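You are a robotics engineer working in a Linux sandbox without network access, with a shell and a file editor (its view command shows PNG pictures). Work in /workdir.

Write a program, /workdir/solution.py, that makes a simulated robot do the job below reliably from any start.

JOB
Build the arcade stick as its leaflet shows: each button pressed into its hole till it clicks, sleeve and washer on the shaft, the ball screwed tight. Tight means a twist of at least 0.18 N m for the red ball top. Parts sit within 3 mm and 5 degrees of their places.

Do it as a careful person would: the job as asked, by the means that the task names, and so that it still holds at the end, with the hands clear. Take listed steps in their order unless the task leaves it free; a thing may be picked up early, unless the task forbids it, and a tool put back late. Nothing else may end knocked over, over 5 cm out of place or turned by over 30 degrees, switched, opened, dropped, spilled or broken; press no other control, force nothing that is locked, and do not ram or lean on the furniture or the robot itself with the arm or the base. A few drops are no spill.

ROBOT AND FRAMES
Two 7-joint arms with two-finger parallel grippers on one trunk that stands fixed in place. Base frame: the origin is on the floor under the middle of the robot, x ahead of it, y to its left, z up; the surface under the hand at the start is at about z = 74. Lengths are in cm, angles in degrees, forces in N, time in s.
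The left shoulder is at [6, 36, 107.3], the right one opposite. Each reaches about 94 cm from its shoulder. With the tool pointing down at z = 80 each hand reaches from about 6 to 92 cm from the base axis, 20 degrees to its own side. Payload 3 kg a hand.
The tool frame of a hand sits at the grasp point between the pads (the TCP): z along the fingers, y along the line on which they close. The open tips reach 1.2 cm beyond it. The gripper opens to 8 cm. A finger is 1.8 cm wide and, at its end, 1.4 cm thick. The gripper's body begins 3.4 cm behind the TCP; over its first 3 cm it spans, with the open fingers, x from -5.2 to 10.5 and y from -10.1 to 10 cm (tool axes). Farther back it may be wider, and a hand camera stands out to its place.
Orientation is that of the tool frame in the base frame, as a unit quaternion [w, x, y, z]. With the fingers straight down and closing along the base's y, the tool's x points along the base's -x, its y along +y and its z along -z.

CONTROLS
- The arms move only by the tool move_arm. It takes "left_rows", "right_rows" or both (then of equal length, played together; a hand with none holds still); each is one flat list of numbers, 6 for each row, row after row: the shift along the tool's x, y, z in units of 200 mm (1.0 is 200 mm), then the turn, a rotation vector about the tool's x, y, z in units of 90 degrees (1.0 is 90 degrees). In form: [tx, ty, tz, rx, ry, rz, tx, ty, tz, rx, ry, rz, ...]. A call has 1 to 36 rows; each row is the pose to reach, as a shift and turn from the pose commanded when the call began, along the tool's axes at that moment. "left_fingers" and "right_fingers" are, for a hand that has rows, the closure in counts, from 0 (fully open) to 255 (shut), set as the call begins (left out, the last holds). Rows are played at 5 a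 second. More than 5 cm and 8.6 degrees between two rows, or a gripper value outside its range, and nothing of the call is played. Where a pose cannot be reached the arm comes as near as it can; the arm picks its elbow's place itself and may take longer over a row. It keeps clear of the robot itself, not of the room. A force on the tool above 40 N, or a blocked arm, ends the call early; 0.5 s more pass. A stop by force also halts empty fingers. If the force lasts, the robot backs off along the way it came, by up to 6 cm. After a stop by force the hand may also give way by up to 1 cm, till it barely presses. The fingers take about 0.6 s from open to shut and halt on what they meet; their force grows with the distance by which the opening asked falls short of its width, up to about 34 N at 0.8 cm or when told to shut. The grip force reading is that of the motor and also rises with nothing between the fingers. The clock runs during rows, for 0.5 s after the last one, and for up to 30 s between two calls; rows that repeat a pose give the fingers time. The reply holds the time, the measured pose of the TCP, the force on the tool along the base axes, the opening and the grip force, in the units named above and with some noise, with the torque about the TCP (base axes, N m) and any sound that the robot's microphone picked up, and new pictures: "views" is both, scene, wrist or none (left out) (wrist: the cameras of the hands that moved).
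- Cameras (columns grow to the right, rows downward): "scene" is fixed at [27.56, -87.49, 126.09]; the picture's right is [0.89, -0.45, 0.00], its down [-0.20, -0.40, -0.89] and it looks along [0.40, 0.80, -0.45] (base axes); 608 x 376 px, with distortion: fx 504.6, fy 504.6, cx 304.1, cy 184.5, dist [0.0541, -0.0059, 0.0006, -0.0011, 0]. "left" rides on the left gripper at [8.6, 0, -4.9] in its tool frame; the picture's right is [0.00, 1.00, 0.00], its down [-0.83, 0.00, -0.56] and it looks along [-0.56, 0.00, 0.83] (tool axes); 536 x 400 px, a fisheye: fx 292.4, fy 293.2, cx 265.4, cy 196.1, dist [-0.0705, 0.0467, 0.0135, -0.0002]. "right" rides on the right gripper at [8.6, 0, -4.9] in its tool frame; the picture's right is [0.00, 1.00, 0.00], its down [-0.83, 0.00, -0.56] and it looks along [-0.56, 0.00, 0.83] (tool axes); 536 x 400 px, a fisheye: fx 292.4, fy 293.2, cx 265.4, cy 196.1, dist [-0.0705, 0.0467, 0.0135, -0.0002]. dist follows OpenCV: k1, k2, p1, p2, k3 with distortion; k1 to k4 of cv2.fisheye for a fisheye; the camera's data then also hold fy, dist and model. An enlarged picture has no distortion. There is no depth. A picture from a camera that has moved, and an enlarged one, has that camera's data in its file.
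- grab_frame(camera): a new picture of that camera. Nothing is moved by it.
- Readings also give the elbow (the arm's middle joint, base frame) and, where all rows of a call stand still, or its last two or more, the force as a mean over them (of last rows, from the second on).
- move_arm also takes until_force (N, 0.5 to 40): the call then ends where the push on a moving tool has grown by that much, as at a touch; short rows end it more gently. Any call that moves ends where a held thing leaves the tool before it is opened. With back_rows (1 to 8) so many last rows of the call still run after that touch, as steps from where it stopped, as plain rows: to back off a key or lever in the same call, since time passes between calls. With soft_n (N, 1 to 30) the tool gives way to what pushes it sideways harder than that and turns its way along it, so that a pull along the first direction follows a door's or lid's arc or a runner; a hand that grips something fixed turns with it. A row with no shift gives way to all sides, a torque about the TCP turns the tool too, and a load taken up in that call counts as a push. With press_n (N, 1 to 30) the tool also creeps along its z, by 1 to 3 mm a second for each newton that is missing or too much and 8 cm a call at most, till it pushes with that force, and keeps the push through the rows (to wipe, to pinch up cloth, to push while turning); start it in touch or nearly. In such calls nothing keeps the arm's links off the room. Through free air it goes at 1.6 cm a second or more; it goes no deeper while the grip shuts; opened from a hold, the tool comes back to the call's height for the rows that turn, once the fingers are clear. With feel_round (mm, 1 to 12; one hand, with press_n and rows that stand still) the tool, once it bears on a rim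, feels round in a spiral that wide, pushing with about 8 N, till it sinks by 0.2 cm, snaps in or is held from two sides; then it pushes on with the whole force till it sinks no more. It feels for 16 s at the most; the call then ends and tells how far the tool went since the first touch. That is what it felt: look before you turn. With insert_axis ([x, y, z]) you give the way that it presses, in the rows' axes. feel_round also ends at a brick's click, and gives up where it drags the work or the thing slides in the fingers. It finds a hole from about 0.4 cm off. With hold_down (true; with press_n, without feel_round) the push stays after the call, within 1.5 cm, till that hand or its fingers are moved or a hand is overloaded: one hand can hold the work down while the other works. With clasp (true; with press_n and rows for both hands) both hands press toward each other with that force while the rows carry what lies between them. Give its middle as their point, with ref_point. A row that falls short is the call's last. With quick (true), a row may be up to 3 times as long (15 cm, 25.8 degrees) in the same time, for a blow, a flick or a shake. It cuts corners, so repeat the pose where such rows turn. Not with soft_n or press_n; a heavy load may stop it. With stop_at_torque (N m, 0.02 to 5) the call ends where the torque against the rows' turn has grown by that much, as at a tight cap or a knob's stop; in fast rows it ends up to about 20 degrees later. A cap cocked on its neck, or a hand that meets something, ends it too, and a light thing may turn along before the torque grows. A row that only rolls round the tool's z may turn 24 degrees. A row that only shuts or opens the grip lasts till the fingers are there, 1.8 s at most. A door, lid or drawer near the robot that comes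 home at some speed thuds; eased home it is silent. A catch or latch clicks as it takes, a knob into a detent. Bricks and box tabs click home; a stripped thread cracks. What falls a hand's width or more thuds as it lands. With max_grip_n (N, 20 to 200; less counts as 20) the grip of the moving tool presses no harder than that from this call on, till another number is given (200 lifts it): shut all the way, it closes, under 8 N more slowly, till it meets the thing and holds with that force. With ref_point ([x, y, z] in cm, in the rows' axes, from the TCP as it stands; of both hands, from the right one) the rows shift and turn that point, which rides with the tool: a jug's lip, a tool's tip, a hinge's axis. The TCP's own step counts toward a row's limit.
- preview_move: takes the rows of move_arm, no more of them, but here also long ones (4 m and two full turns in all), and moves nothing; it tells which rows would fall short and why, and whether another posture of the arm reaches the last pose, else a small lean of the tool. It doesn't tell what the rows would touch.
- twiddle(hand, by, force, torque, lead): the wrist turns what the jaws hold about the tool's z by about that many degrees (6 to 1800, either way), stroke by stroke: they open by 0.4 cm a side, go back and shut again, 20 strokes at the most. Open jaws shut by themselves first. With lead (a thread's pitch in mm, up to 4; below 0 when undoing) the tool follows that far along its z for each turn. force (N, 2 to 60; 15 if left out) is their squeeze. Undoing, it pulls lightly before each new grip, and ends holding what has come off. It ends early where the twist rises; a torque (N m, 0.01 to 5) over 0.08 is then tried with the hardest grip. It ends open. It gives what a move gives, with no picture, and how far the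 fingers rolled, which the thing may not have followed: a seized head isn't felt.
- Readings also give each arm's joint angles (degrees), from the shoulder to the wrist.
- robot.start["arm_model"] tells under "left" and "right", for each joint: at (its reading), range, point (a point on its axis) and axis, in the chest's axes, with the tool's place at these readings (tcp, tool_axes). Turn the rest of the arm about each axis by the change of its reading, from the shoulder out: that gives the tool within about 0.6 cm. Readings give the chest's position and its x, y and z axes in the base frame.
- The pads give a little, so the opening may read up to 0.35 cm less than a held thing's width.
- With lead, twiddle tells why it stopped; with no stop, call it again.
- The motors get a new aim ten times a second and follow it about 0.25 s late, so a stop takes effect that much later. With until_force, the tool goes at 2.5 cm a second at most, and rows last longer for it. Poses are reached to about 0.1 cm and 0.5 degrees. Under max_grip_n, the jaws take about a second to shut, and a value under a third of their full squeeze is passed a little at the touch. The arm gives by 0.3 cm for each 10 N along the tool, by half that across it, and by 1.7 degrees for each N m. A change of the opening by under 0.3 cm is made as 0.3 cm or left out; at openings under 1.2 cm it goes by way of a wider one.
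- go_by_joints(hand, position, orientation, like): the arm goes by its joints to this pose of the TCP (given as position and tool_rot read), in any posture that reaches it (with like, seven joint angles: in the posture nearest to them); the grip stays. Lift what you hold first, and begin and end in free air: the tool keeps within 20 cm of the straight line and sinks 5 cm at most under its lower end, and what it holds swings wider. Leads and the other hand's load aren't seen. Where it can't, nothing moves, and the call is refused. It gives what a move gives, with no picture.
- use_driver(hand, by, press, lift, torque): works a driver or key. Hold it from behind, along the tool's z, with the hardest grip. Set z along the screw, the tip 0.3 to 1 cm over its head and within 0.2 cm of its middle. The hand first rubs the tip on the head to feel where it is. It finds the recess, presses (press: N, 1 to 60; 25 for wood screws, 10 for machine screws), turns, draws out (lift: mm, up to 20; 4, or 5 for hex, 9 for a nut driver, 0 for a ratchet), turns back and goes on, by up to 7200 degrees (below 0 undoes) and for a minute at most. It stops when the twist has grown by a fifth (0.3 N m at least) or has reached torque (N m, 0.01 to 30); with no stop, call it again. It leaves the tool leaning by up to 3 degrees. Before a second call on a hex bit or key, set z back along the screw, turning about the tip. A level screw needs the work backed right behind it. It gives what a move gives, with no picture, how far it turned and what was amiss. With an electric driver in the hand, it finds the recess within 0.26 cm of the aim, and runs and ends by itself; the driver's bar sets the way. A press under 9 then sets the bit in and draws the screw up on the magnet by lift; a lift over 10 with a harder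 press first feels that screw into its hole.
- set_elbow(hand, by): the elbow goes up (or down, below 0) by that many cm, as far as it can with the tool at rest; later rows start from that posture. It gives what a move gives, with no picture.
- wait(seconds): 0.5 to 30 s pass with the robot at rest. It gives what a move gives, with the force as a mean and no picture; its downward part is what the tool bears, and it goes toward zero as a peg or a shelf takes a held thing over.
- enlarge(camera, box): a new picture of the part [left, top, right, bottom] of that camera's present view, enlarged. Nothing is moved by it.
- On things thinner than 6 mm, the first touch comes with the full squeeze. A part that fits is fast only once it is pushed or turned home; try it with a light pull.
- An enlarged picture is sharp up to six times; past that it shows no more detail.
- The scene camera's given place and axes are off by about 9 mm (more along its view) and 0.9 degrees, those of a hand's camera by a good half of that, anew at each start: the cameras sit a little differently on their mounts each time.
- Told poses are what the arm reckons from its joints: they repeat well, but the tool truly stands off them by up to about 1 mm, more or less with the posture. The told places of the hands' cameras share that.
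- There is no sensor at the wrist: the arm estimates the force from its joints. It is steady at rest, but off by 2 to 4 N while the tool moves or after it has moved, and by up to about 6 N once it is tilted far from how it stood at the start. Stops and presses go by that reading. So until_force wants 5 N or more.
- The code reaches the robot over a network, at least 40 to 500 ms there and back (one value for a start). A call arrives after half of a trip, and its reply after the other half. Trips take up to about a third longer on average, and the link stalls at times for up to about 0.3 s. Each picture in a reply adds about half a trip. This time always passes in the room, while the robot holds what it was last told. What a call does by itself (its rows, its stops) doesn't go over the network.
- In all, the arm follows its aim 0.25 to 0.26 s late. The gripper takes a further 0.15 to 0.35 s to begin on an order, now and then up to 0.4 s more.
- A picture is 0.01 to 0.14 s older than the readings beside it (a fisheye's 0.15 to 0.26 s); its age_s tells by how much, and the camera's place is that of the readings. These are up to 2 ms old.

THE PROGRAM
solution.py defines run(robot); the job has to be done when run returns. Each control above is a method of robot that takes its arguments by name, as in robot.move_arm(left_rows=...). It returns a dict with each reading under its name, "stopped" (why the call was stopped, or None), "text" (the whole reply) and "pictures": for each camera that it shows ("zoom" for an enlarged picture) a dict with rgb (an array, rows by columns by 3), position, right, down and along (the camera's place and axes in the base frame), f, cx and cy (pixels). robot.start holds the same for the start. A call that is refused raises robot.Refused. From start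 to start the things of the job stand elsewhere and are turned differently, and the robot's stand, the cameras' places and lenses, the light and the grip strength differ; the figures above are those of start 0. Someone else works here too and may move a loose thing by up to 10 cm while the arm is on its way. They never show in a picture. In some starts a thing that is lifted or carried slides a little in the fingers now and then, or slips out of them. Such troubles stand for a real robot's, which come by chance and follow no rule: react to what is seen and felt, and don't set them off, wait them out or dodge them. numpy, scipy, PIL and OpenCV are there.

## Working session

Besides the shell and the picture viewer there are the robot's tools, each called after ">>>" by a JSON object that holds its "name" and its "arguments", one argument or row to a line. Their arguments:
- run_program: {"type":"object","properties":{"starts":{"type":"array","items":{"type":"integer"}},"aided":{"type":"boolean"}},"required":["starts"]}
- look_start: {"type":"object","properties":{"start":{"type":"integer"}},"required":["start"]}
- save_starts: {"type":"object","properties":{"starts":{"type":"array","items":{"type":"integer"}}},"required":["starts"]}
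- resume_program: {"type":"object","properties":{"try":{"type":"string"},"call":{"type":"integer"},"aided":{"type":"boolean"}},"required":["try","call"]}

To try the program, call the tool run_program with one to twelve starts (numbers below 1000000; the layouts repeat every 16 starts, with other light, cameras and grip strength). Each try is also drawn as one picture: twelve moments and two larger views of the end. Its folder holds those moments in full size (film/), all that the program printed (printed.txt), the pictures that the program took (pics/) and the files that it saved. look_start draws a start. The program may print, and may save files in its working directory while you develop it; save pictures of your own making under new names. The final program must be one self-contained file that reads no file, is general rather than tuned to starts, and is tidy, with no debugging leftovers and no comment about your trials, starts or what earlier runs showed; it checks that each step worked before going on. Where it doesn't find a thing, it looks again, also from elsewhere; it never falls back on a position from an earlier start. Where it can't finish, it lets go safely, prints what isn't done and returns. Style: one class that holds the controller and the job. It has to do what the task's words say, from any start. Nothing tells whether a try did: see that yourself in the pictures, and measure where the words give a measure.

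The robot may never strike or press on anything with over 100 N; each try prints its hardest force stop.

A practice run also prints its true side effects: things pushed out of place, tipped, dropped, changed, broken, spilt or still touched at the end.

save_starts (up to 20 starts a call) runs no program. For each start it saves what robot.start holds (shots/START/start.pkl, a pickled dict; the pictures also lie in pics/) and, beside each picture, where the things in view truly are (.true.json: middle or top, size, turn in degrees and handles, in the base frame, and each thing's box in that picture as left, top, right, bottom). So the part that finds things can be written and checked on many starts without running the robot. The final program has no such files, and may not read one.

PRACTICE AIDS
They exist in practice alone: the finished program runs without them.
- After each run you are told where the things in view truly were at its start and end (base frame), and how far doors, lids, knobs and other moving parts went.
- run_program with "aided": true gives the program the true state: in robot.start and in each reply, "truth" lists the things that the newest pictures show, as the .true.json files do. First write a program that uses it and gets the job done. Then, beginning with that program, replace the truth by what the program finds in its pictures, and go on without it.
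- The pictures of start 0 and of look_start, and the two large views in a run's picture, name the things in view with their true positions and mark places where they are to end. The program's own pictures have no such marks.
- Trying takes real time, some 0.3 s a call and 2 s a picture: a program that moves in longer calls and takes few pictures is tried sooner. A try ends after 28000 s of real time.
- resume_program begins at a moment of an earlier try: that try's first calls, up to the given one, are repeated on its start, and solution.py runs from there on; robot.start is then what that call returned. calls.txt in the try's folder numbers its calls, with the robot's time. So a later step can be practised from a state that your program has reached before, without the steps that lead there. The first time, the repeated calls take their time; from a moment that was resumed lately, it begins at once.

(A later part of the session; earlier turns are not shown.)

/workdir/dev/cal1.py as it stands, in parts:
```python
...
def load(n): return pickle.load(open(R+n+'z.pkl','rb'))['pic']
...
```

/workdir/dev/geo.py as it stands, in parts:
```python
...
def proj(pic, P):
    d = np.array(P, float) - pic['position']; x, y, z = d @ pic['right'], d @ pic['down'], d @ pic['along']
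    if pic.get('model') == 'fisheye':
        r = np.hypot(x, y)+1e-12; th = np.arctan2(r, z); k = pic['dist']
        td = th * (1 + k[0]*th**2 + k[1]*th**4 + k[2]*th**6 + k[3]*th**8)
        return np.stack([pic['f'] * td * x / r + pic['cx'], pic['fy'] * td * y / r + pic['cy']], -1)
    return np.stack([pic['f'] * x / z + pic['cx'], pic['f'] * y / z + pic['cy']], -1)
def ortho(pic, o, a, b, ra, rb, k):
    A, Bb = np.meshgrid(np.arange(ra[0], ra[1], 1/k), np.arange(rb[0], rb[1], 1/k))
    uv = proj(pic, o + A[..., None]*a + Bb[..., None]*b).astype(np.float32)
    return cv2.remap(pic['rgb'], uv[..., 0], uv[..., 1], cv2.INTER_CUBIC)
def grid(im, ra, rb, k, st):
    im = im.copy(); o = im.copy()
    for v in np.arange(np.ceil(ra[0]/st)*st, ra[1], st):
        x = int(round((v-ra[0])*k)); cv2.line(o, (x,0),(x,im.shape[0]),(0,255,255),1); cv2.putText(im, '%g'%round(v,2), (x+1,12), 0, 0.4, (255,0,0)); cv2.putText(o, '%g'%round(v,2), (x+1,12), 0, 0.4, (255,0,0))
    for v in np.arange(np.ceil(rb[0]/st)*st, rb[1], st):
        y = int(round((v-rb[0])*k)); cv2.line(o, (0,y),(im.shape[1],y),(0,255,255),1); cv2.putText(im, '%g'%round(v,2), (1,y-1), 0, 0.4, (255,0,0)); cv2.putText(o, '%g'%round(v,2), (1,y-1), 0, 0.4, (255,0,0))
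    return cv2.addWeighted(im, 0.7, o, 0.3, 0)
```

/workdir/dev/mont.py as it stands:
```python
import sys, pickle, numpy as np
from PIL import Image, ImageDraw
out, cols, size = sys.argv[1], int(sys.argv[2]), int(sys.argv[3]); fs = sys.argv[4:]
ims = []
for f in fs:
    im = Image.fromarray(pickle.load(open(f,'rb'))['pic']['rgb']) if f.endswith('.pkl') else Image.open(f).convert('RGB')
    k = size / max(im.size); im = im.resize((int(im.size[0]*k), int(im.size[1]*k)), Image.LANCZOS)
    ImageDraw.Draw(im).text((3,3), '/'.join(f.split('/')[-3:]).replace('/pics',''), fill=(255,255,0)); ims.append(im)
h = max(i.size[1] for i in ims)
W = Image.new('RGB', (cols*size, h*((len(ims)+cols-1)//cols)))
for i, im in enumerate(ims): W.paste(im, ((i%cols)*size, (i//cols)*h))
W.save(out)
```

```bash
cd /workdir && cut -c1-120 runs/010_start3/printed.txt | head; python3 - <<'E'
import pickle
L=pickle.load(open('/workdir/dev/layouts.pkl','rb'))
for s,T in L.items():
    c=T['arcade stick case']['centre']
    if 'arcade stick leaflet' in T:
        t=T['arcade stick leaflet']; print(s,[round(a-b,1) for a,b in zip(t['centre'],c)],t['size'],t['yaw'],t['tilt'],t['foot_top_z'])
E
python3 dev/mont.py pics/m0.png 2 900 runs/010_start3/film/0[3589]*.png
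```

```text
camera on case t 16.9 [54.54, 9.94, 75.43] [-0.001, 0.996, 0.086, 0.001] F [-0.4, -0.5, 1.4] T [0.06, 0.05, 0.16] w 4.19
   joints [6.9, 36.4, 18.6, 123.2, -27.6, 24.4, -122.5]
table pitch -35 t 31.8 [44.98, 14.95, 75.54] [0.214, 0.675, 0.674, -0.212] F [-0.9, 2.8, 1.7] T [-0.09, 0.08, 0.23] w 4.
   joints [15.1, 25.9, 8.9, 140.1, 91.2, 28.0, -155.0]
table pitch -45 t 38.9 [45.01, 15.02, 77.31] [0.268, 0.654, 0.654, -0.271] F [-0.7, 2.5, -0.6] T [-0.14, 0.23, 0.08] w 4
   joints [12.4, 24.0, 6.3, 141.6, 92.2, 39.7, -159.2]
table pitch -60 t 46.0 [44.97, 14.99, 80.06] [0.353, 0.612, 0.612, -0.355] F [-0.1, 1.3, -0.2] T [-0.01, 0.2, -0.19] w 4
   joints [7.8, 23.4, 3.4, 142.8, 92.3, 57.2, -164.0]
table pitch 0 t 53.4 [45.09, 14.94, 75.29] [0.001, 0.818, 0.576, -0.001] F [-0.5, 2.0, -0.4] T [-0.12, 0.11, 0.12] w 4.1
   joints [20.5, 25.4, 5.3, 144.8, -12.6, 10.2, -72.0]
1 [26.0, 1.6, 7.8] [42.0, 19.3, 26.5] -87.0 0 [74.0, 100.5]
2 [25.8, 0.8, 7.8] [42.0, 19.3, 26.5] -95.0 0 [74.0, 100.5]
3 [27.8, 0.1, 7.8] [42.0, 19.3, 26.5] -90.0 0 [74.0, 100.5]
4 [29.3, -1.0, 7.8] [42.0, 19.3, 26.5] -90.0 0 [74.0, 100.5]
6 [27.2, 2.9, 7.8] [42.0, 19.3, 26.5] -88.0 0 [74.0, 100.5]
7 [26.7, 0.3, 7.8] [42.0, 19.3, 26.5] -96.0 0 [74.0, 100.5]
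10 [28.2, 2.0, 7.8] [42.0, 19.3, 26.5] -87.0 0 [74.0, 100.5]
```

View /workdir/pics/m0.png

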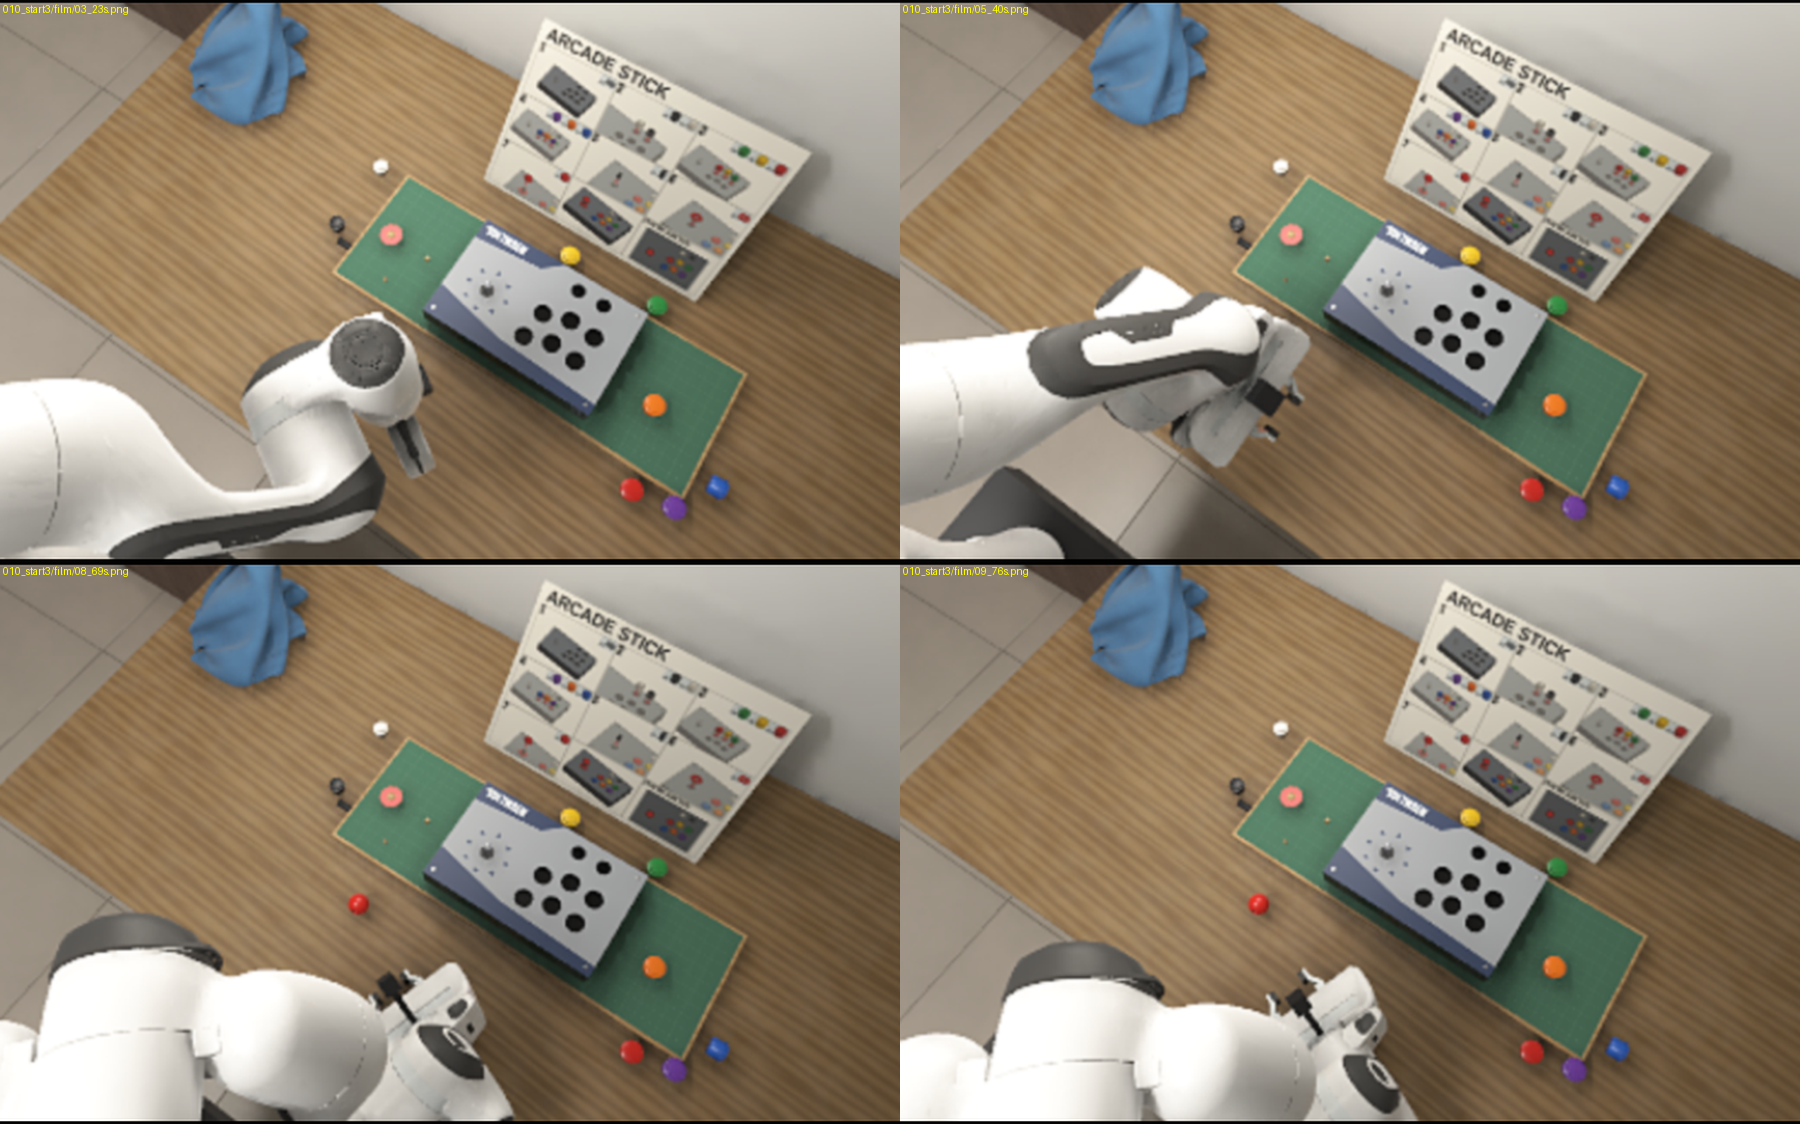

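```bash
cd /workdir && cat > dev/col.py <<'E'
import sys; sys.path.insert(0,'dev')
from geo import *
import json
L=pickle.load(open('dev/layouts.pkl','rb'))
X,Y,Z=np.eye(3)
rows=[]; tiles=[]
names=['white arcade button','black arcade button','shaft sleeve','red arcade button','red ball top','red dust washer','orange arcade button','yellow arcade button','green arcade button','blue arcade button','purple arcade button']
for s in range(56):
    d=pickle.load(open(f'shots/{s}/start.pkl','rb')); T=L[s%16]; c=np.array(T['arcade stick case']['centre']); c[2]=80.2
    row=[]
    W={}
    for h in ('left','right'):
        p=d['pictures'][h]
        P=c+np.array([[x,y,0] for x in (-6,-1.5,4.5) for y in (-13,-2.8,2.8)])
        uv=proj(p,P).round().astype(int); ok=(uv[:,0]>=0)&(uv[:,0]<536)&(uv[:,1]>=0)&(uv[:,1]<400)
        v=p['rgb'][uv[ok,1],uv[ok,0]].astype(float); W[h]=np.median(v,0) if ok.any() else np.array([150.]*3)
    for n in names:
        P=np.array(T[n]['centre']); h='left' if P[1]-c[1]>0 else 'right'; p=d['pictures'][h]
        im=ortho(p,P,Y,X,(-3,3),(-3,3),6)
        row.append(np.clip(im/W[h]*160,0,255).astype(np.uint8))
    tiles.append(np.vstack(row)); 
    if s<24: print(s,W['left'],W['right'])
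cv2.imwrite('pics/m0.png',cv2.resize(np.vstack([np.hstack(tiles[:28]),np.hstack(tiles[28:])]),None,fx=1.8,fy=1.8,interpolation=cv2.INTER_CUBIC)[...,::-1])
E
python3 dev/col.py
```

```text
0 [163. 156. 145.] [160. 154. 145.]
1 [172. 177. 181.] [187. 189. 193.]
2 [156. 162. 166.] [159. 173. 185.]
3 [165. 170. 170.] [189. 186. 181.]
4 [148.  149.  155.5] [157. 157. 161.]
5 [147. 151. 159.] [152. 151. 156.]
6 [152.5 155.5 159.5] [170. 174. 177.]
7 [153. 153. 155.] [131. 126. 123.]
8 [157. 173. 187.] [163. 174. 186.]
9 [138. 137. 145.] [179. 174. 180.]
10 [129. 136. 147.] [156. 167. 188.]
11 [124. 124. 122.] [135. 136. 135.]
12 [170. 173. 178.] [167. 172. 179.]
13 [138. 140. 139.] [150. 149. 147.]
14 [134. 138. 148.] [166. 166. 171.]
15 [148. 150. 153.] [178. 182. 185.]
16 [193. 197. 190.] [205. 200. 190.]
17 [153. 159. 163.] [167. 172. 174.]
18 [154. 168. 178.] [169. 186. 196.]
19 [140. 141. 141.] [174. 173. 171.]
20 [115. 117. 117.] [158. 166. 169.]
21 [136. 131. 124.] [149. 150. 144.]
22 [153.  158.5 164. ] [214. 201. 191.]
23 [148. 152. 148.] [151. 156. 156.]
```

View /workdir/pics/m0.png

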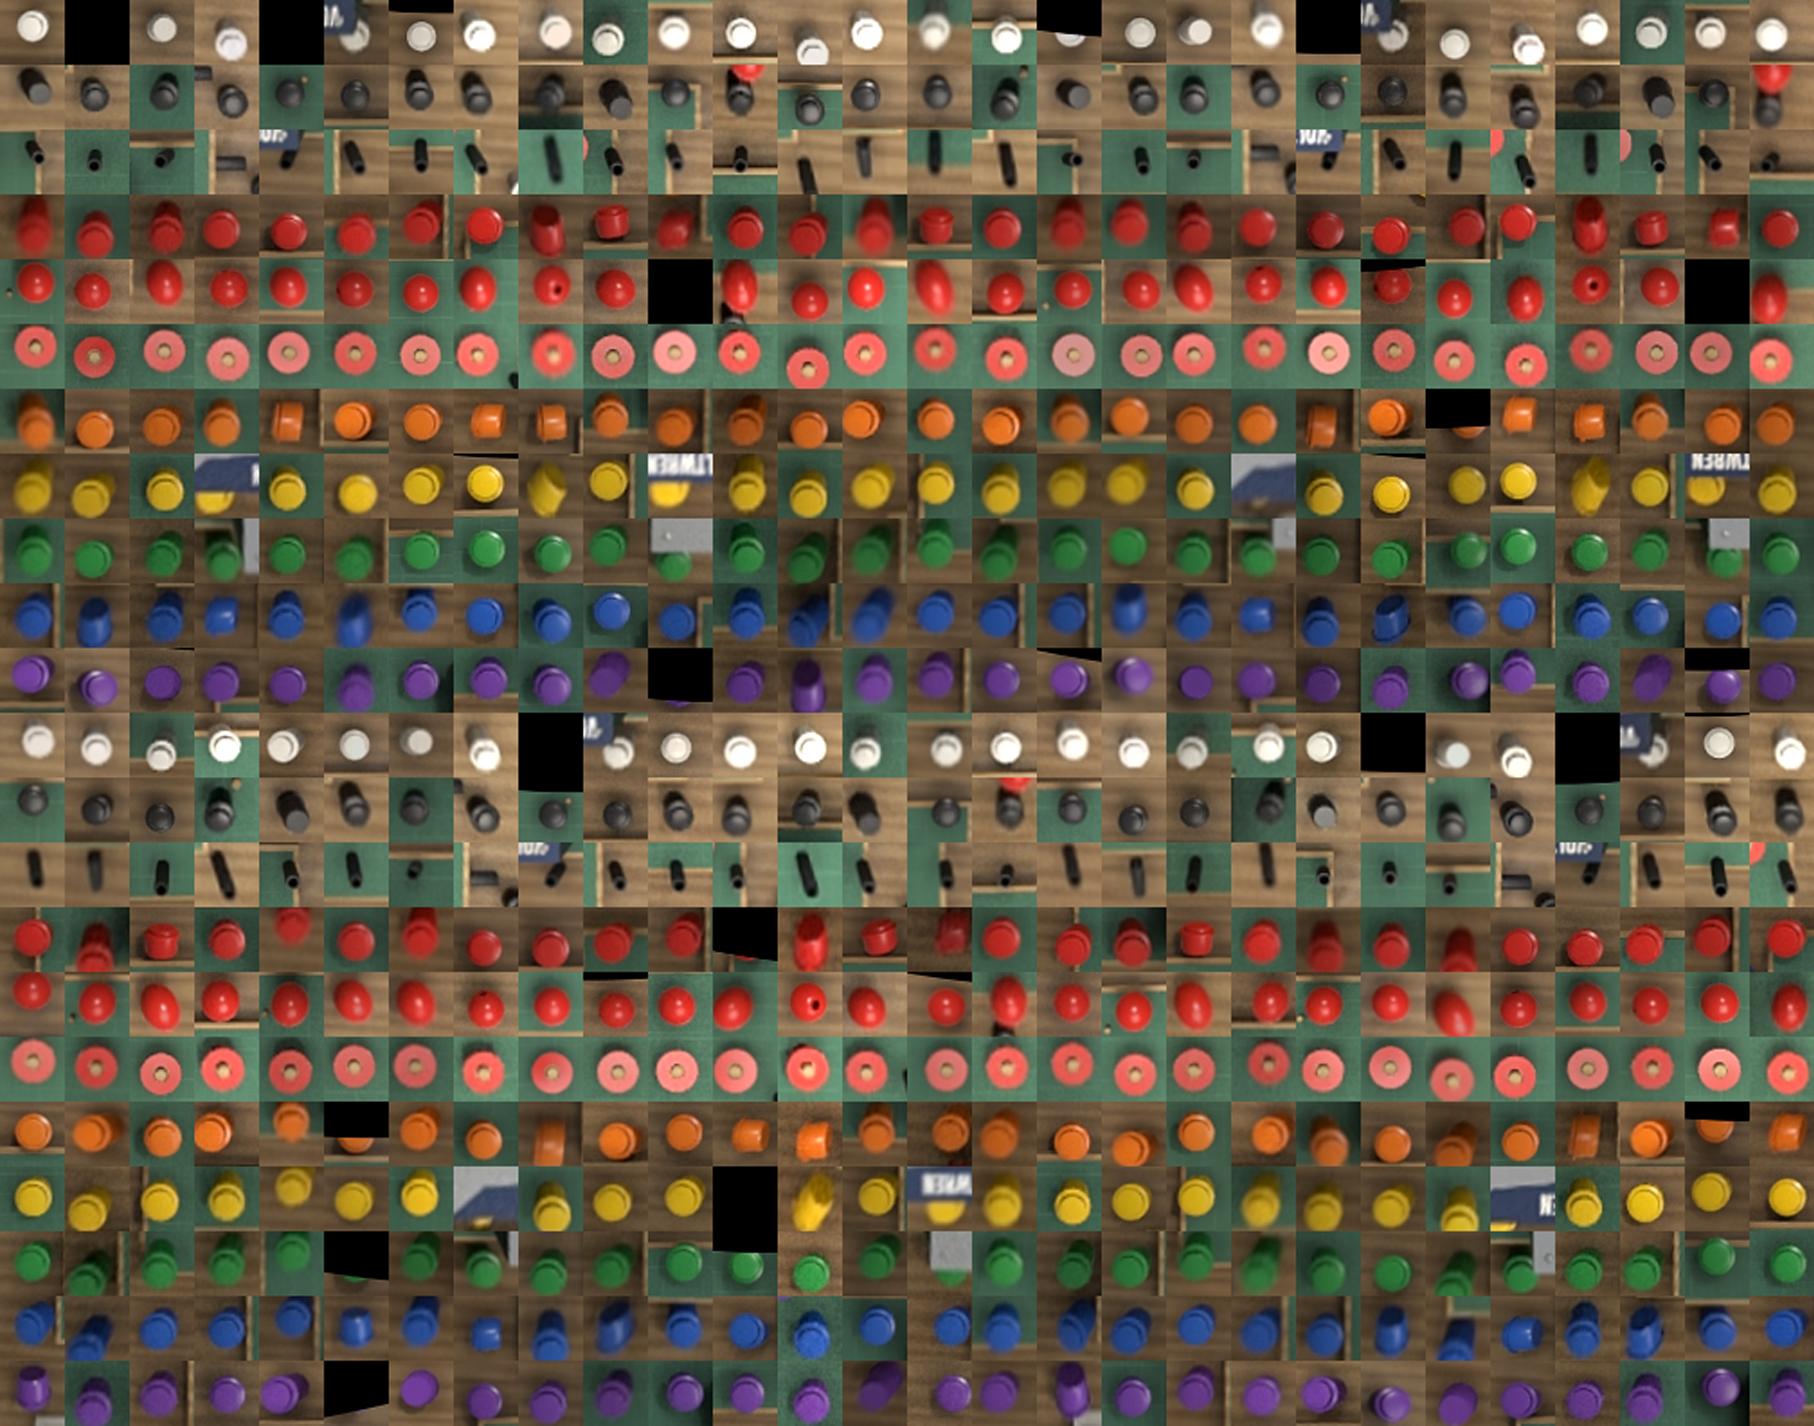

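```bash
mkdir -p /workdir/src && cd /workdir && cat > src/a_head.py <<'E'
"""Builds the arcade stick in the order of its leaflet, with two arms and their hand cameras.

Lengths are in cm and angles in degrees. A pose of a tool is (x, y, z, yaw, pitch, roll): with all
three angles at zero the fingers point down and the camera is on the robot's side. The case's own
frame has its origin in the middle of the top plate, x toward the logo and y toward the shaft.
"""
from itertools import product
from types import SimpleNamespace as Record

import cv2
import numpy as np
from scipy.optimize import least_squares
from scipy.spatial.transform import Rotation

X, Y, Z = np.eye(3)
DOWN = np.diag([-1.0, 1.0, -1.0])
SIDE = {'left': 1, 'right': -1}
OTHER = {'left': 'right', 'right': 'left'}

# ---------------------------------------------------------------- the kit

TABLE = 74.0
BOARD = TABLE + 1.2
PLATE = BOARD + 5.0
CASE_HALF = np.array([9.5, 15.0])
BOARD_HALF = np.array([11.5, 33.0])
PEGS = [(-0.5, 20.5), (-7.5, 24.0), (-0.5, 28.0)]
SHAFT = (-1.2, 8.2)
SHAFT_HEIGHT = 3.7
CAP_HEIGHT = 0.8
GREY_PRINT = [(-7.6, -15), (9.5, -15), (9.5, 0), (6.85, 2.95), (5.7, 15), (-4.2, 15), (-6.85, 2.4)]
LEAFLET_WIDTH, LEAFLET_SLANT, LEAFLET_LEAN = 42.0, 30.3, 29.0

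# Each part with its shape, its colour and its place on the plate, in the leaflet's order.
PARTS = {
    'white button': ('small', 'white', (6.8, -4.0)),
    'black button': ('small', 'black', (6.8, -8.5)),
    'red button': ('large', 'red', (0.4, -1.2)),
    'yellow button': ('large', 'yellow', (1.8, -5.4)),
    'green button': ('large', 'green', (1.4, -9.8)),
    'blue button': ('large', 'blue', (-4.4, -0.6)),
    'orange button': ('large', 'orange', (-3.0, -4.8)),
    'purple button': ('large', 'purple', (-3.4, -9.2)),
    'sleeve': ('sleeve', 'black', SHAFT),
    'washer': ('washer', 'red', SHAFT),
    'ball': ('ball', 'red', SHAFT),
}
HOLE_RADIUS = {'small': 1.206, 'large': 1.508}

E
cat > src/b_geom.py <<'E'
# ---------------------------------------------------------------- geometry


def unit(v):
    return v / (np.linalg.norm(v, axis=-1, keepdims=True) + 1e-12)


def dot(a, b):
    return np.sum(a * b, axis=-1, keepdims=True)


def wrap(angle):
    return (angle + 180) % 360 - 180


def angle_between(a, b):
    return np.degrees(np.arccos(np.clip(dot(unit(a), unit(b))[..., 0], -1, 1)))


def heading_of(v):
    return np.degrees(np.arctan2(v[..., 1], v[..., 0]))


def turn(axis, angle):
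    return Rotation.from_rotvec(np.radians(angle) * np.asarray(axis)).as_matrix()


def combinations(*values):
    """One flat array for each argument, which together run through all their combinations."""
    return [grid.ravel() for grid in np.meshgrid(*[np.array(v, float) for v in values])]


def tool_axes(poses):
    return Rotation.from_euler('ZYX', poses[..., 3:], degrees=True).as_matrix() @ DOWN


def poses_with(point, in_tool, yaw, pitch, roll=0.0):
    """The poses with these angles that put a point of the tool frame on a point of the room."""
    angles = np.stack(np.broadcast_arrays(np.atleast_1d(yaw), pitch, roll), axis=-1)
    poses = np.hstack([np.zeros_like(angles, float), angles])
    in_tool = np.broadcast_to(in_tool, angles.shape)
    poses[:, :3] = point - np.einsum('nij,nj->ni', tool_axes(poses), in_tool)
    return poses


def raised(pose, by):
    return pose + np.array([0, 0, by, 0, 0, 0])


def interpolate(corners, step=4.5, swing=8.0):
    """Poses from corner to corner, the first left out, each within one row of the one before."""
    poses = []
    for a, b in zip(corners[:-1], corners[1:]):
        yaw, pitch, roll = np.abs(b[3:] - a[3:])
        count = max(np.linalg.norm(b[:3] - a[:3]) / step, (np.hypot(yaw, pitch) + roll) / swing)
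        poses += list(np.linspace(a, b, int(count) + 2)[1:])
    return np.array(poses)


def on_frame(frame, points):
    """Room coordinates of points (x, y) or (x, y, z) of a level frame (x, y, z, yaw)."""
    points = np.asarray(points, float)
    return frame[:3] + points @ turn(Z, frame[3])[:, :points.shape[-1]].T


def in_frame(frame, points):
    return (points - frame[:3]) @ turn(Z, frame[3])


def make_box(origin, axes, low, high):
    low, high = np.array(low, float), np.array(high, float)
    return Record(centre=origin + axes @ (low + high) / 2, axes=axes, half=np.abs(high - low) / 2)


def box_distance(box, points):
    beyond = np.abs((points - box.centre) @ box.axes) - box.half
    return np.linalg.norm(np.maximum(beyond, 0), axis=-1) + np.minimum(beyond.max(axis=-1), 0)


def post_distance(post, points):
    """Distance from an upright cylinder (x, y, radius, top) that has no lower end."""
    aside = np.hypot(points[..., 0] - post[0], points[..., 1] - post[1]) - post[2]
    above = points[..., 2] - post[3]
    outside = np.hypot(np.maximum(aside, 0), np.maximum(above, 0))
    return outside + np.minimum(np.maximum(aside, above), 0)


def blocked(eye, points, boxes):
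    """Tells for each point whether one of the boxes lies between it and the eye."""
    hit = np.zeros(np.broadcast_shapes(eye.shape, points.shape)[:-1], bool)
    for box in boxes:
        start = (eye - box.centre) @ box.axes
        way = (points - eye) @ box.axes + 1e-9
        a, b = (-box.half - start) / way, (box.half - start) / way
        enter, leave = np.minimum(a, b).max(axis=-1), np.maximum(a, b).min(axis=-1)
        hit |= (enter < leave) & (enter < 1) & (leave > 0)
    return hit


def hand_shape():
    """Points on the hand, in the tool frame: x, y, z, radius, and the jaw they move with."""
    rows = []
    for z, half, thick in [(1.2, 0.9, 1.4), (0.3, 0.9, 1.4), (-0.6, 0.9, 1.5), (-1.3, 1.0, 2.1),
                           (-2.0, 1.05, 2.6), (-3.0, 1.05, 2.6)]:
        for x, y, jaw in product((-half, 0, half), (0, thick / 2, thick), (-1, 1)):
            rows.append((x, y * jaw, z, 0, jaw))
    solid = [product((-1.8, -0.6, 0.6, 1.8), np.linspace(-10.1, 10.1, 19), [-3.4]),
             product((-2.4, 2.4), np.linspace(-10.1, 10.1, 9), [-6.0]),
             product((-3.2, 3.2), np.linspace(-10.4, 10.4, 7), [-10.0]),
             product((-5.2, -4.1, -3.0), (-1.6, -0.5, 0.5, 1.6), [-4.45]),
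             product([-5.2], (-1.6, 0, 1.6), [-8.0])]
    solid += [product([x], (-1.7, -0.6, 0.6, 1.7), [z])
              for x, z in [(10.1, -5.3), (8.8, -5.6), (7.4, -6.2), (11.0, -6.8), (11.6, -8.2)]]
    rows += [(*point, 0, 0) for points in solid for point in points]
    rows += [(0, 0, -13.0, 4.6, 0), (0, 0, -17.0, 4.6, 0), (0, 0, -21.0, 5.5, 0)]
    return np.array(rows, float)


HAND_SHAPE = hand_shape()


def arm_posture(shoulder, poses):
    """The wrist's centre, the way up the forearm and the hand's twist, with the elbow on top."""
    axes = tool_axes(poses)
    along = axes[..., 2]
    flange = poses[:, :3] - 20.7 * along
    forearm = inward = unit(shoulder - flange)
    for _ in range(3):
        link = unit(np.cross(along, np.cross(forearm + 0.6 * inward, along)))
        wrist = flange + 8.8 * link
        span = np.linalg.norm(shoulder - wrist, axis=-1, keepdims=True)
        line = (shoulder - wrist) / span
        rise = np.arccos(np.clip((39.3 ** 2 + span ** 2 - 32.7 ** 2) / (78.6 * span), -1, 1))
        rise += np.radians(12.1)
        forearm = line * np.cos(rise) + unit(Z - dot(Z, line) * line) * np.sin(rise)
    twist = np.degrees(np.arctan2(dot(link, axes[..., 1]), dot(link, axes[..., 0])))[:, 0]
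    level = poses[:, 3] - heading_of(poses[:, :3] - shoulder)
    return wrist, forearm, level + wrap(twist - level)


E
cat > dev/t_arm.py <<'E'
exec(open('src/a_head.py').read()+open('src/b_geom.py').read())
S=np.array([6,36,107.3])
for pose,j in [([58.66,10,75.7,0,0,0],32.8),([58.7,10,77,0,13.5,0],24.7),([57.5,10,76.8,90,0,0],106),([54.5,10,75.4,-170,0,0],-122.5),([45,15,75.5,-90,-35,0],-155),([45,15,77.3,-90,-45,0],-159),([45,15,80,-90,-60,0],-164),([45,15,75.3,-110,0,0],-72),([45,15,75.5,-110,50,0],-16),([45,15,76.3,-110,60,0],-14.5),([45,15,78,-110,75,0],-12.9),([45,15,76.9,0,0,30],70)]:
    w,f,t=arm_posture(S,np.array([pose],float)); print(pose,j,t.round(1),np.linalg.norm(w-S).round(1))
E
python3 dev/t_arm.py; sed -i 's/forearm + 0.6 \* inward/forearm + 0.15 * inward/' src/b_geom.py; python3 dev/t_arm.py; cat runs/005_start1/printed.txt | cut -c1-200 | head -60
```

```text
[58.66, 10, 75.7, 0, 0, 0] 32.8 [26.3] 51.1
[58.7, 10, 77, 0, 13.5, 0] 24.7 [21.1] 55.2
[57.5, 10, 76.8, 90, 0, 0] 106 [116.8] 49.9
[54.5, 10, 75.4, -170, 0, 0] -122.5 [-141.8] 47.6
[45, 15, 75.5, -90, -35, 0] -155 [-126.2] 36.6
[45, 15, 77.3, -90, -45, 0] -159 [-135.1] 36.2
[45, 15, 80, -90, -60, 0] -164 [-143.9] 36.1
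[45, 15, 75.3, -110, 0, 0] -72 [-81.7] 37.2
[45, 15, 75.5, -110, 50, 0] -16 [-33.7] 44.6
[45, 15, 76.3, -110, 60, 0] -14.5 [-31.2] 46.5
[45, 15, 78, -110, 75, 0] -12.9 [-29.4] 49.3
[45, 15, 76.9, 0, 0, 30] 70 [54.9] 43.1
[58.66, 10, 75.7, 0, 0, 0] 32.8 [26.3] 51.1
[58.7, 10, 77, 0, 13.5, 0] 24.7 [19.8] 55.2
[57.5, 10, 76.8, 90, 0, 0] 106 [116.8] 49.9
[54.5, 10, 75.4, -170, 0, 0] -122.5 [-141.8] 47.6
[45, 15, 75.5, -90, -35, 0] -155 [-139.8] 38.0
[45, 15, 77.3, -90, -45, 0] -159 [-147.9] 37.6
[45, 15, 80, -90, -60, 0] -164 [-155.5] 37.4
[45, 15, 75.3, -110, 0, 0] -72 [-81.7] 37.2
[45, 15, 75.5, -110, 50, 0] -16 [-25.1] 45.3
[45, 15, 76.3, -110, 60, 0] -14.5 [-23.] 47.2
[45, 15, 78, -110, 75, 0] -12.9 [-21.3] 50.0
[45, 15, 76.9, 0, 0, 30] 70 [61.4] 43.5
{'stopped': None, 'text': 'right hand would fall short: row 1, 2 (row 1: the arm is stretched; short by 7.4 cm and 0.0 degrees; no clear posture reaches the last pose from here)', 'right hand would fa
{'stopped': None, 'text': 'every row is in reach', 'every row is in reach': ''}
{'stopped': None, 'text': 'every row is in reach', 'every row is in reach': ''}
{'stopped': None, 'text': 'right hand would fall short: row 1, 2 (row 1: joint 7 at its end (1 is at the shoulder); short by 3.2 cm and 22.0 degrees; another posture of the arm reaches the last pose)'
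r0 t 7.7 [56.57, -10.04, 96.03] [0.0, 0.0, 1.0, 0.0] F [0.1, 2.2, -1.5] T [-0.31, 0.0, -0.15] w 8.0 0.0 ["right joints allow a turn about the tool's z of: [90.0, -270.0]"]
r1 t 12.1 [65.22, -10.03, 96.65] [-0.259, 0.002, 0.966, 0.0] F [-1.8, -0.5, 0.4] T [0.21, -0.25, 0.05] w 8.0 0.0 ["right joints allow a turn about the tool's z of: [100.0, -250.0]"]
r2 t 17.0 [59.26, -14.7, 96.06] [0.001, -0.499, 0.867, 0.0] F [-0.4, 0.9, 0.3] T [-0.02, -0.01, -0.04] w 8.0 0.0 ["right joints allow a turn about the tool's z of: [160.0, -180.0]"]
r3 t 21.9 [64.7, -14.7, 96.01] [0.002, 0.865, -0.502, 0.0] F [-1.7, -0.5, -0.5] T [-0.15, -0.16, -0.09] w 8.0 0.1 ["right joints allow a turn about the tool's z of: [220.0, -140.0]"]
r4 t 30.4 [59.26, -5.35, 96.04] [-0.002, 0.499, 0.866, 0.001] F [0.1, 0.5, -0.9] T [-0.18, 0.11, -0.12] w 8.0 0.1 ["right joints allow a turn about the tool's z of: [30.0, -330.0]"]
r5 t 34.3 [63.0, -11.78, 90.11] [-0.151, 0.493, 0.852, 0.087] F [-0.2, -0.1, 0.9] T [-0.05, -0.09, -0.08] w 8.0 0.1 ["right joints allow a turn about the tool's z of: [60.0, -320.0]"]
r6 t 39.4 [51.46, -9.98, 93.22] [0.173, 0.0, 0.985, -0.001] F [-0.3, -0.4, -0.5] T [-0.1, 0.0, -0.04] w 8.0 0.0 ["right joints allow a turn about the tool's z of: [60.0, -270.0]"]
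s0 t 43.4 [54.49, 3.99, 92.05] [0.174, 0.0, 0.985, -0.001] F [0.1, 0.1, 0.1] T [-0.19, 0.01, -0.1] w 8.0 0.0 ["right joints allow a turn about the tool's z of: [110.0, -290.0]"]
s1 t 49.3 [61.01, -2.47, 92.16] [0.124, -0.695, 0.698, 0.123] F [-0.8, 0.0, 2.2] T [-0.15, -0.12, -0.24] w 8.0 0.0 ["right joints allow a turn about the tool's z of: [200.0, -180.0]"]
s2 t 55.9 [64.39, 3.9, 93.37] [-0.258, 0.001, 0.966, 0.0] F [-0.9, -0.8, -0.8] T [0.06, -0.18, -0.02] w 8.0 0.0 ["right joints allow a turn about the tool's z of: [0.0, 0.0]"]
ba t 61.6 [61.87, -24.92, 85.4] [0.173, 0.001, 0.985, 0.001] F [0.2, 1.5, -0.7] T [-0.25, 0.08, -0.07] w 8.0 0.0 ["right joints allow a turn about the tool's z of: [160.0, -270.0]"]
bb t 67.6 [66.61, -29.74, 85.43] [0.123, -0.696, 0.697, 0.123] F [-0.6, 1.6, 0.0] T [-0.09, -0.22, -0.07] w 8.0 0.0 ["right joints allow a turn about the tool's z of: [230.0, -150.0]"]
bc t 73.7 [75.2, -27.9, 85.63] [0.001, 0.001, 1.0, 0.0] F [-1.3, 0.8, -0.8] T [-0.2, -0.09, -0.01] w 8.0 0.0 ["right joints allow a turn about the tool's z of: [130.0, -240.0]"]
bd t 79.6 [76.66, -29.41, 85.64] [0.0, 0.707, -0.707, 0.0] F [-0.8, 0.4, -0.3] T [-0.12, -0.02, -0.08] w 8.0 0.0 ["right joints allow a turn about the tool's z of: [220.0, -150.0]"]
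w0 t 85.1 [73.03, -12.15, 104.87] [-0.155, -0.251, 0.956, 0.0] F [-1.0, -1.0, -1.4] T [0.03, -0.23, 0.02] w 8.0 0.1 ["right joints allow a turn about the tool's z of: [130.0, -200.0]"]
l0 t 97.4 [56.59, -10.07, 96.08] [0.0, -0.001, 1.0, 0.0] F [-1.1, -0.5, -0.5] T [0.17, 0.04, 0.06] w 8.0 0.2 ["left joints allow a turn about the tool's z of: [280.0, -80.0]"]
l1 t 102.2 [62.87, -9.93, 96.46] [-0.196, 0.0, 0.981, 0.0] F [-1.7, -0.1, -0.8] T [0.26, -0.12, -0.01] w 8.0 0.0 ["left joints allow a turn about the tool's z of: [250.0, -80.0]"]
l2 t 107.4 [57.04, -5.22, 95.13] [0.055, 0.499, 0.864, 0.031] F [-0.1, -0.7, -0.5] T [0.14, -0.01, 0.09] w 8.0 0.0 ["left joints allow a turn about the tool's z of: [220.0, -140.0]"]
l3 t 112.2 [62.41, -5.24, 95.79] [0.034, 0.865, 0.498, 0.056] F [0.3, 0.7, 0.3] T [0.01, 0.16, 0.03] w 8.0 0.0 ["left joints allow a turn about the tool's z of: [150.0, -200.0]"]
l4 t 120.3 [55.63, -13.36, 94.91] [0.064, -0.341, 0.938, -0.022] F [-1.0, 0.6, -0.7] T [0.16, 0.07, 0.05] w 8.0 0.0 ["left joints allow a turn about the tool's z of: [320.0, -30.0]"]
wha t 126.6 [43.24, 19.51, 81.74] [0.196, 0.001, 0.981, 0.0] F [0.2, 0.7, -0.8] T [0.09, 0.19, 0.11] w 8.0 0.1 ["left joints allow a turn about the tool's z of: [360.0, 0.0]"]
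whb t 133.9 [47.7, 18.07, 80.4] [-0.016, 0.636, 0.765, 0.099] F [-0.8, 1.1, -0.5] T [0.07, 0.0, 0.11] w 8.0 0.1 ["left joints allow a turn about the tool's z of: [200.0, -210.0]"]
bka t 139.9 [70.38, 30.91, 85.37] [0.195, 0.0, 0.981, -0.001] F [0.3, 0.3, -0.8] T [0.05, 0.17, 0.11] w 8.0 0.0 ["left joints allow a turn about the tool's z of: [260.0, -160.0]"]
bkb t 146.0 [74.86, 29.45, 84.01] [-0.017, 0.634, 0.767, 0.1] F [0.0, 2.3, 1.0] T [-0.02, 0.04, 0.13] w 8.0 0.0 ["left joints allow a turn about the tool's z of: [170.0, -210.0]"]
sla t 152.0 [64.07, 23.81, 85.77] [0.197, 0.003, 0.98, 0.001] F [0.1, 1.3, -0.9] T [0.06, 0.12, 0.08] w 8.0 0.1 ["left joints allow a turn about the tool's z of: [270.0, -150.0]"]
slb t 157.8 [68.56, 22.38, 84.46] [-0.017, 0.635, 0.766, 0.1] F [0.5, 1.5, -0.5] T [0.02, 0.11, 0.09] w 8.0 0.0 ["left joints allow a turn about the tool's z of: [180.0, -210.0]"]
waa t 163.7 [56.61, 24.16, 84.73] [0.195, 0.003, 0.981, 0.002] F [-0.1, 0.8, -0.4] T [-0.04, 0.02, 0.1] w 8.0 0.1 ["left joints allow a turn about the tool's z of: [290.0, -160.0]"]
wab t 169.7 [61.07, 22.69, 83.35] [-0.018, 0.636, 0.765, 0.098] F [-0.1, -0.6, -1.0] T [0.17, -0.1, 0.26] w 8.0 0.1 ["left joints allow a turn about the tool's z of: [190.0, -220.0]"]
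bla t 175.5 [58.41, 32.34, 84.15] [0.195, 0.001, 0.981, 0.001] F [0.7, 1.2, -0.8] T [0.18, 0.2, -0.04] w 8.0 0.1 ["left joints allow a turn about the tool's z of: [280.0, -170.0]"]
blb t 181.2 [62.89, 30.86, 82.78] [-0.018, 0.635, 0.766, 0.098] F [-0.4, 1.3, 0.7] T [0.11, -0.04, 0.23] w 8.0 0.1 ["left joints allow a turn about the tool's z of: [180.0, -230.0]"]
```

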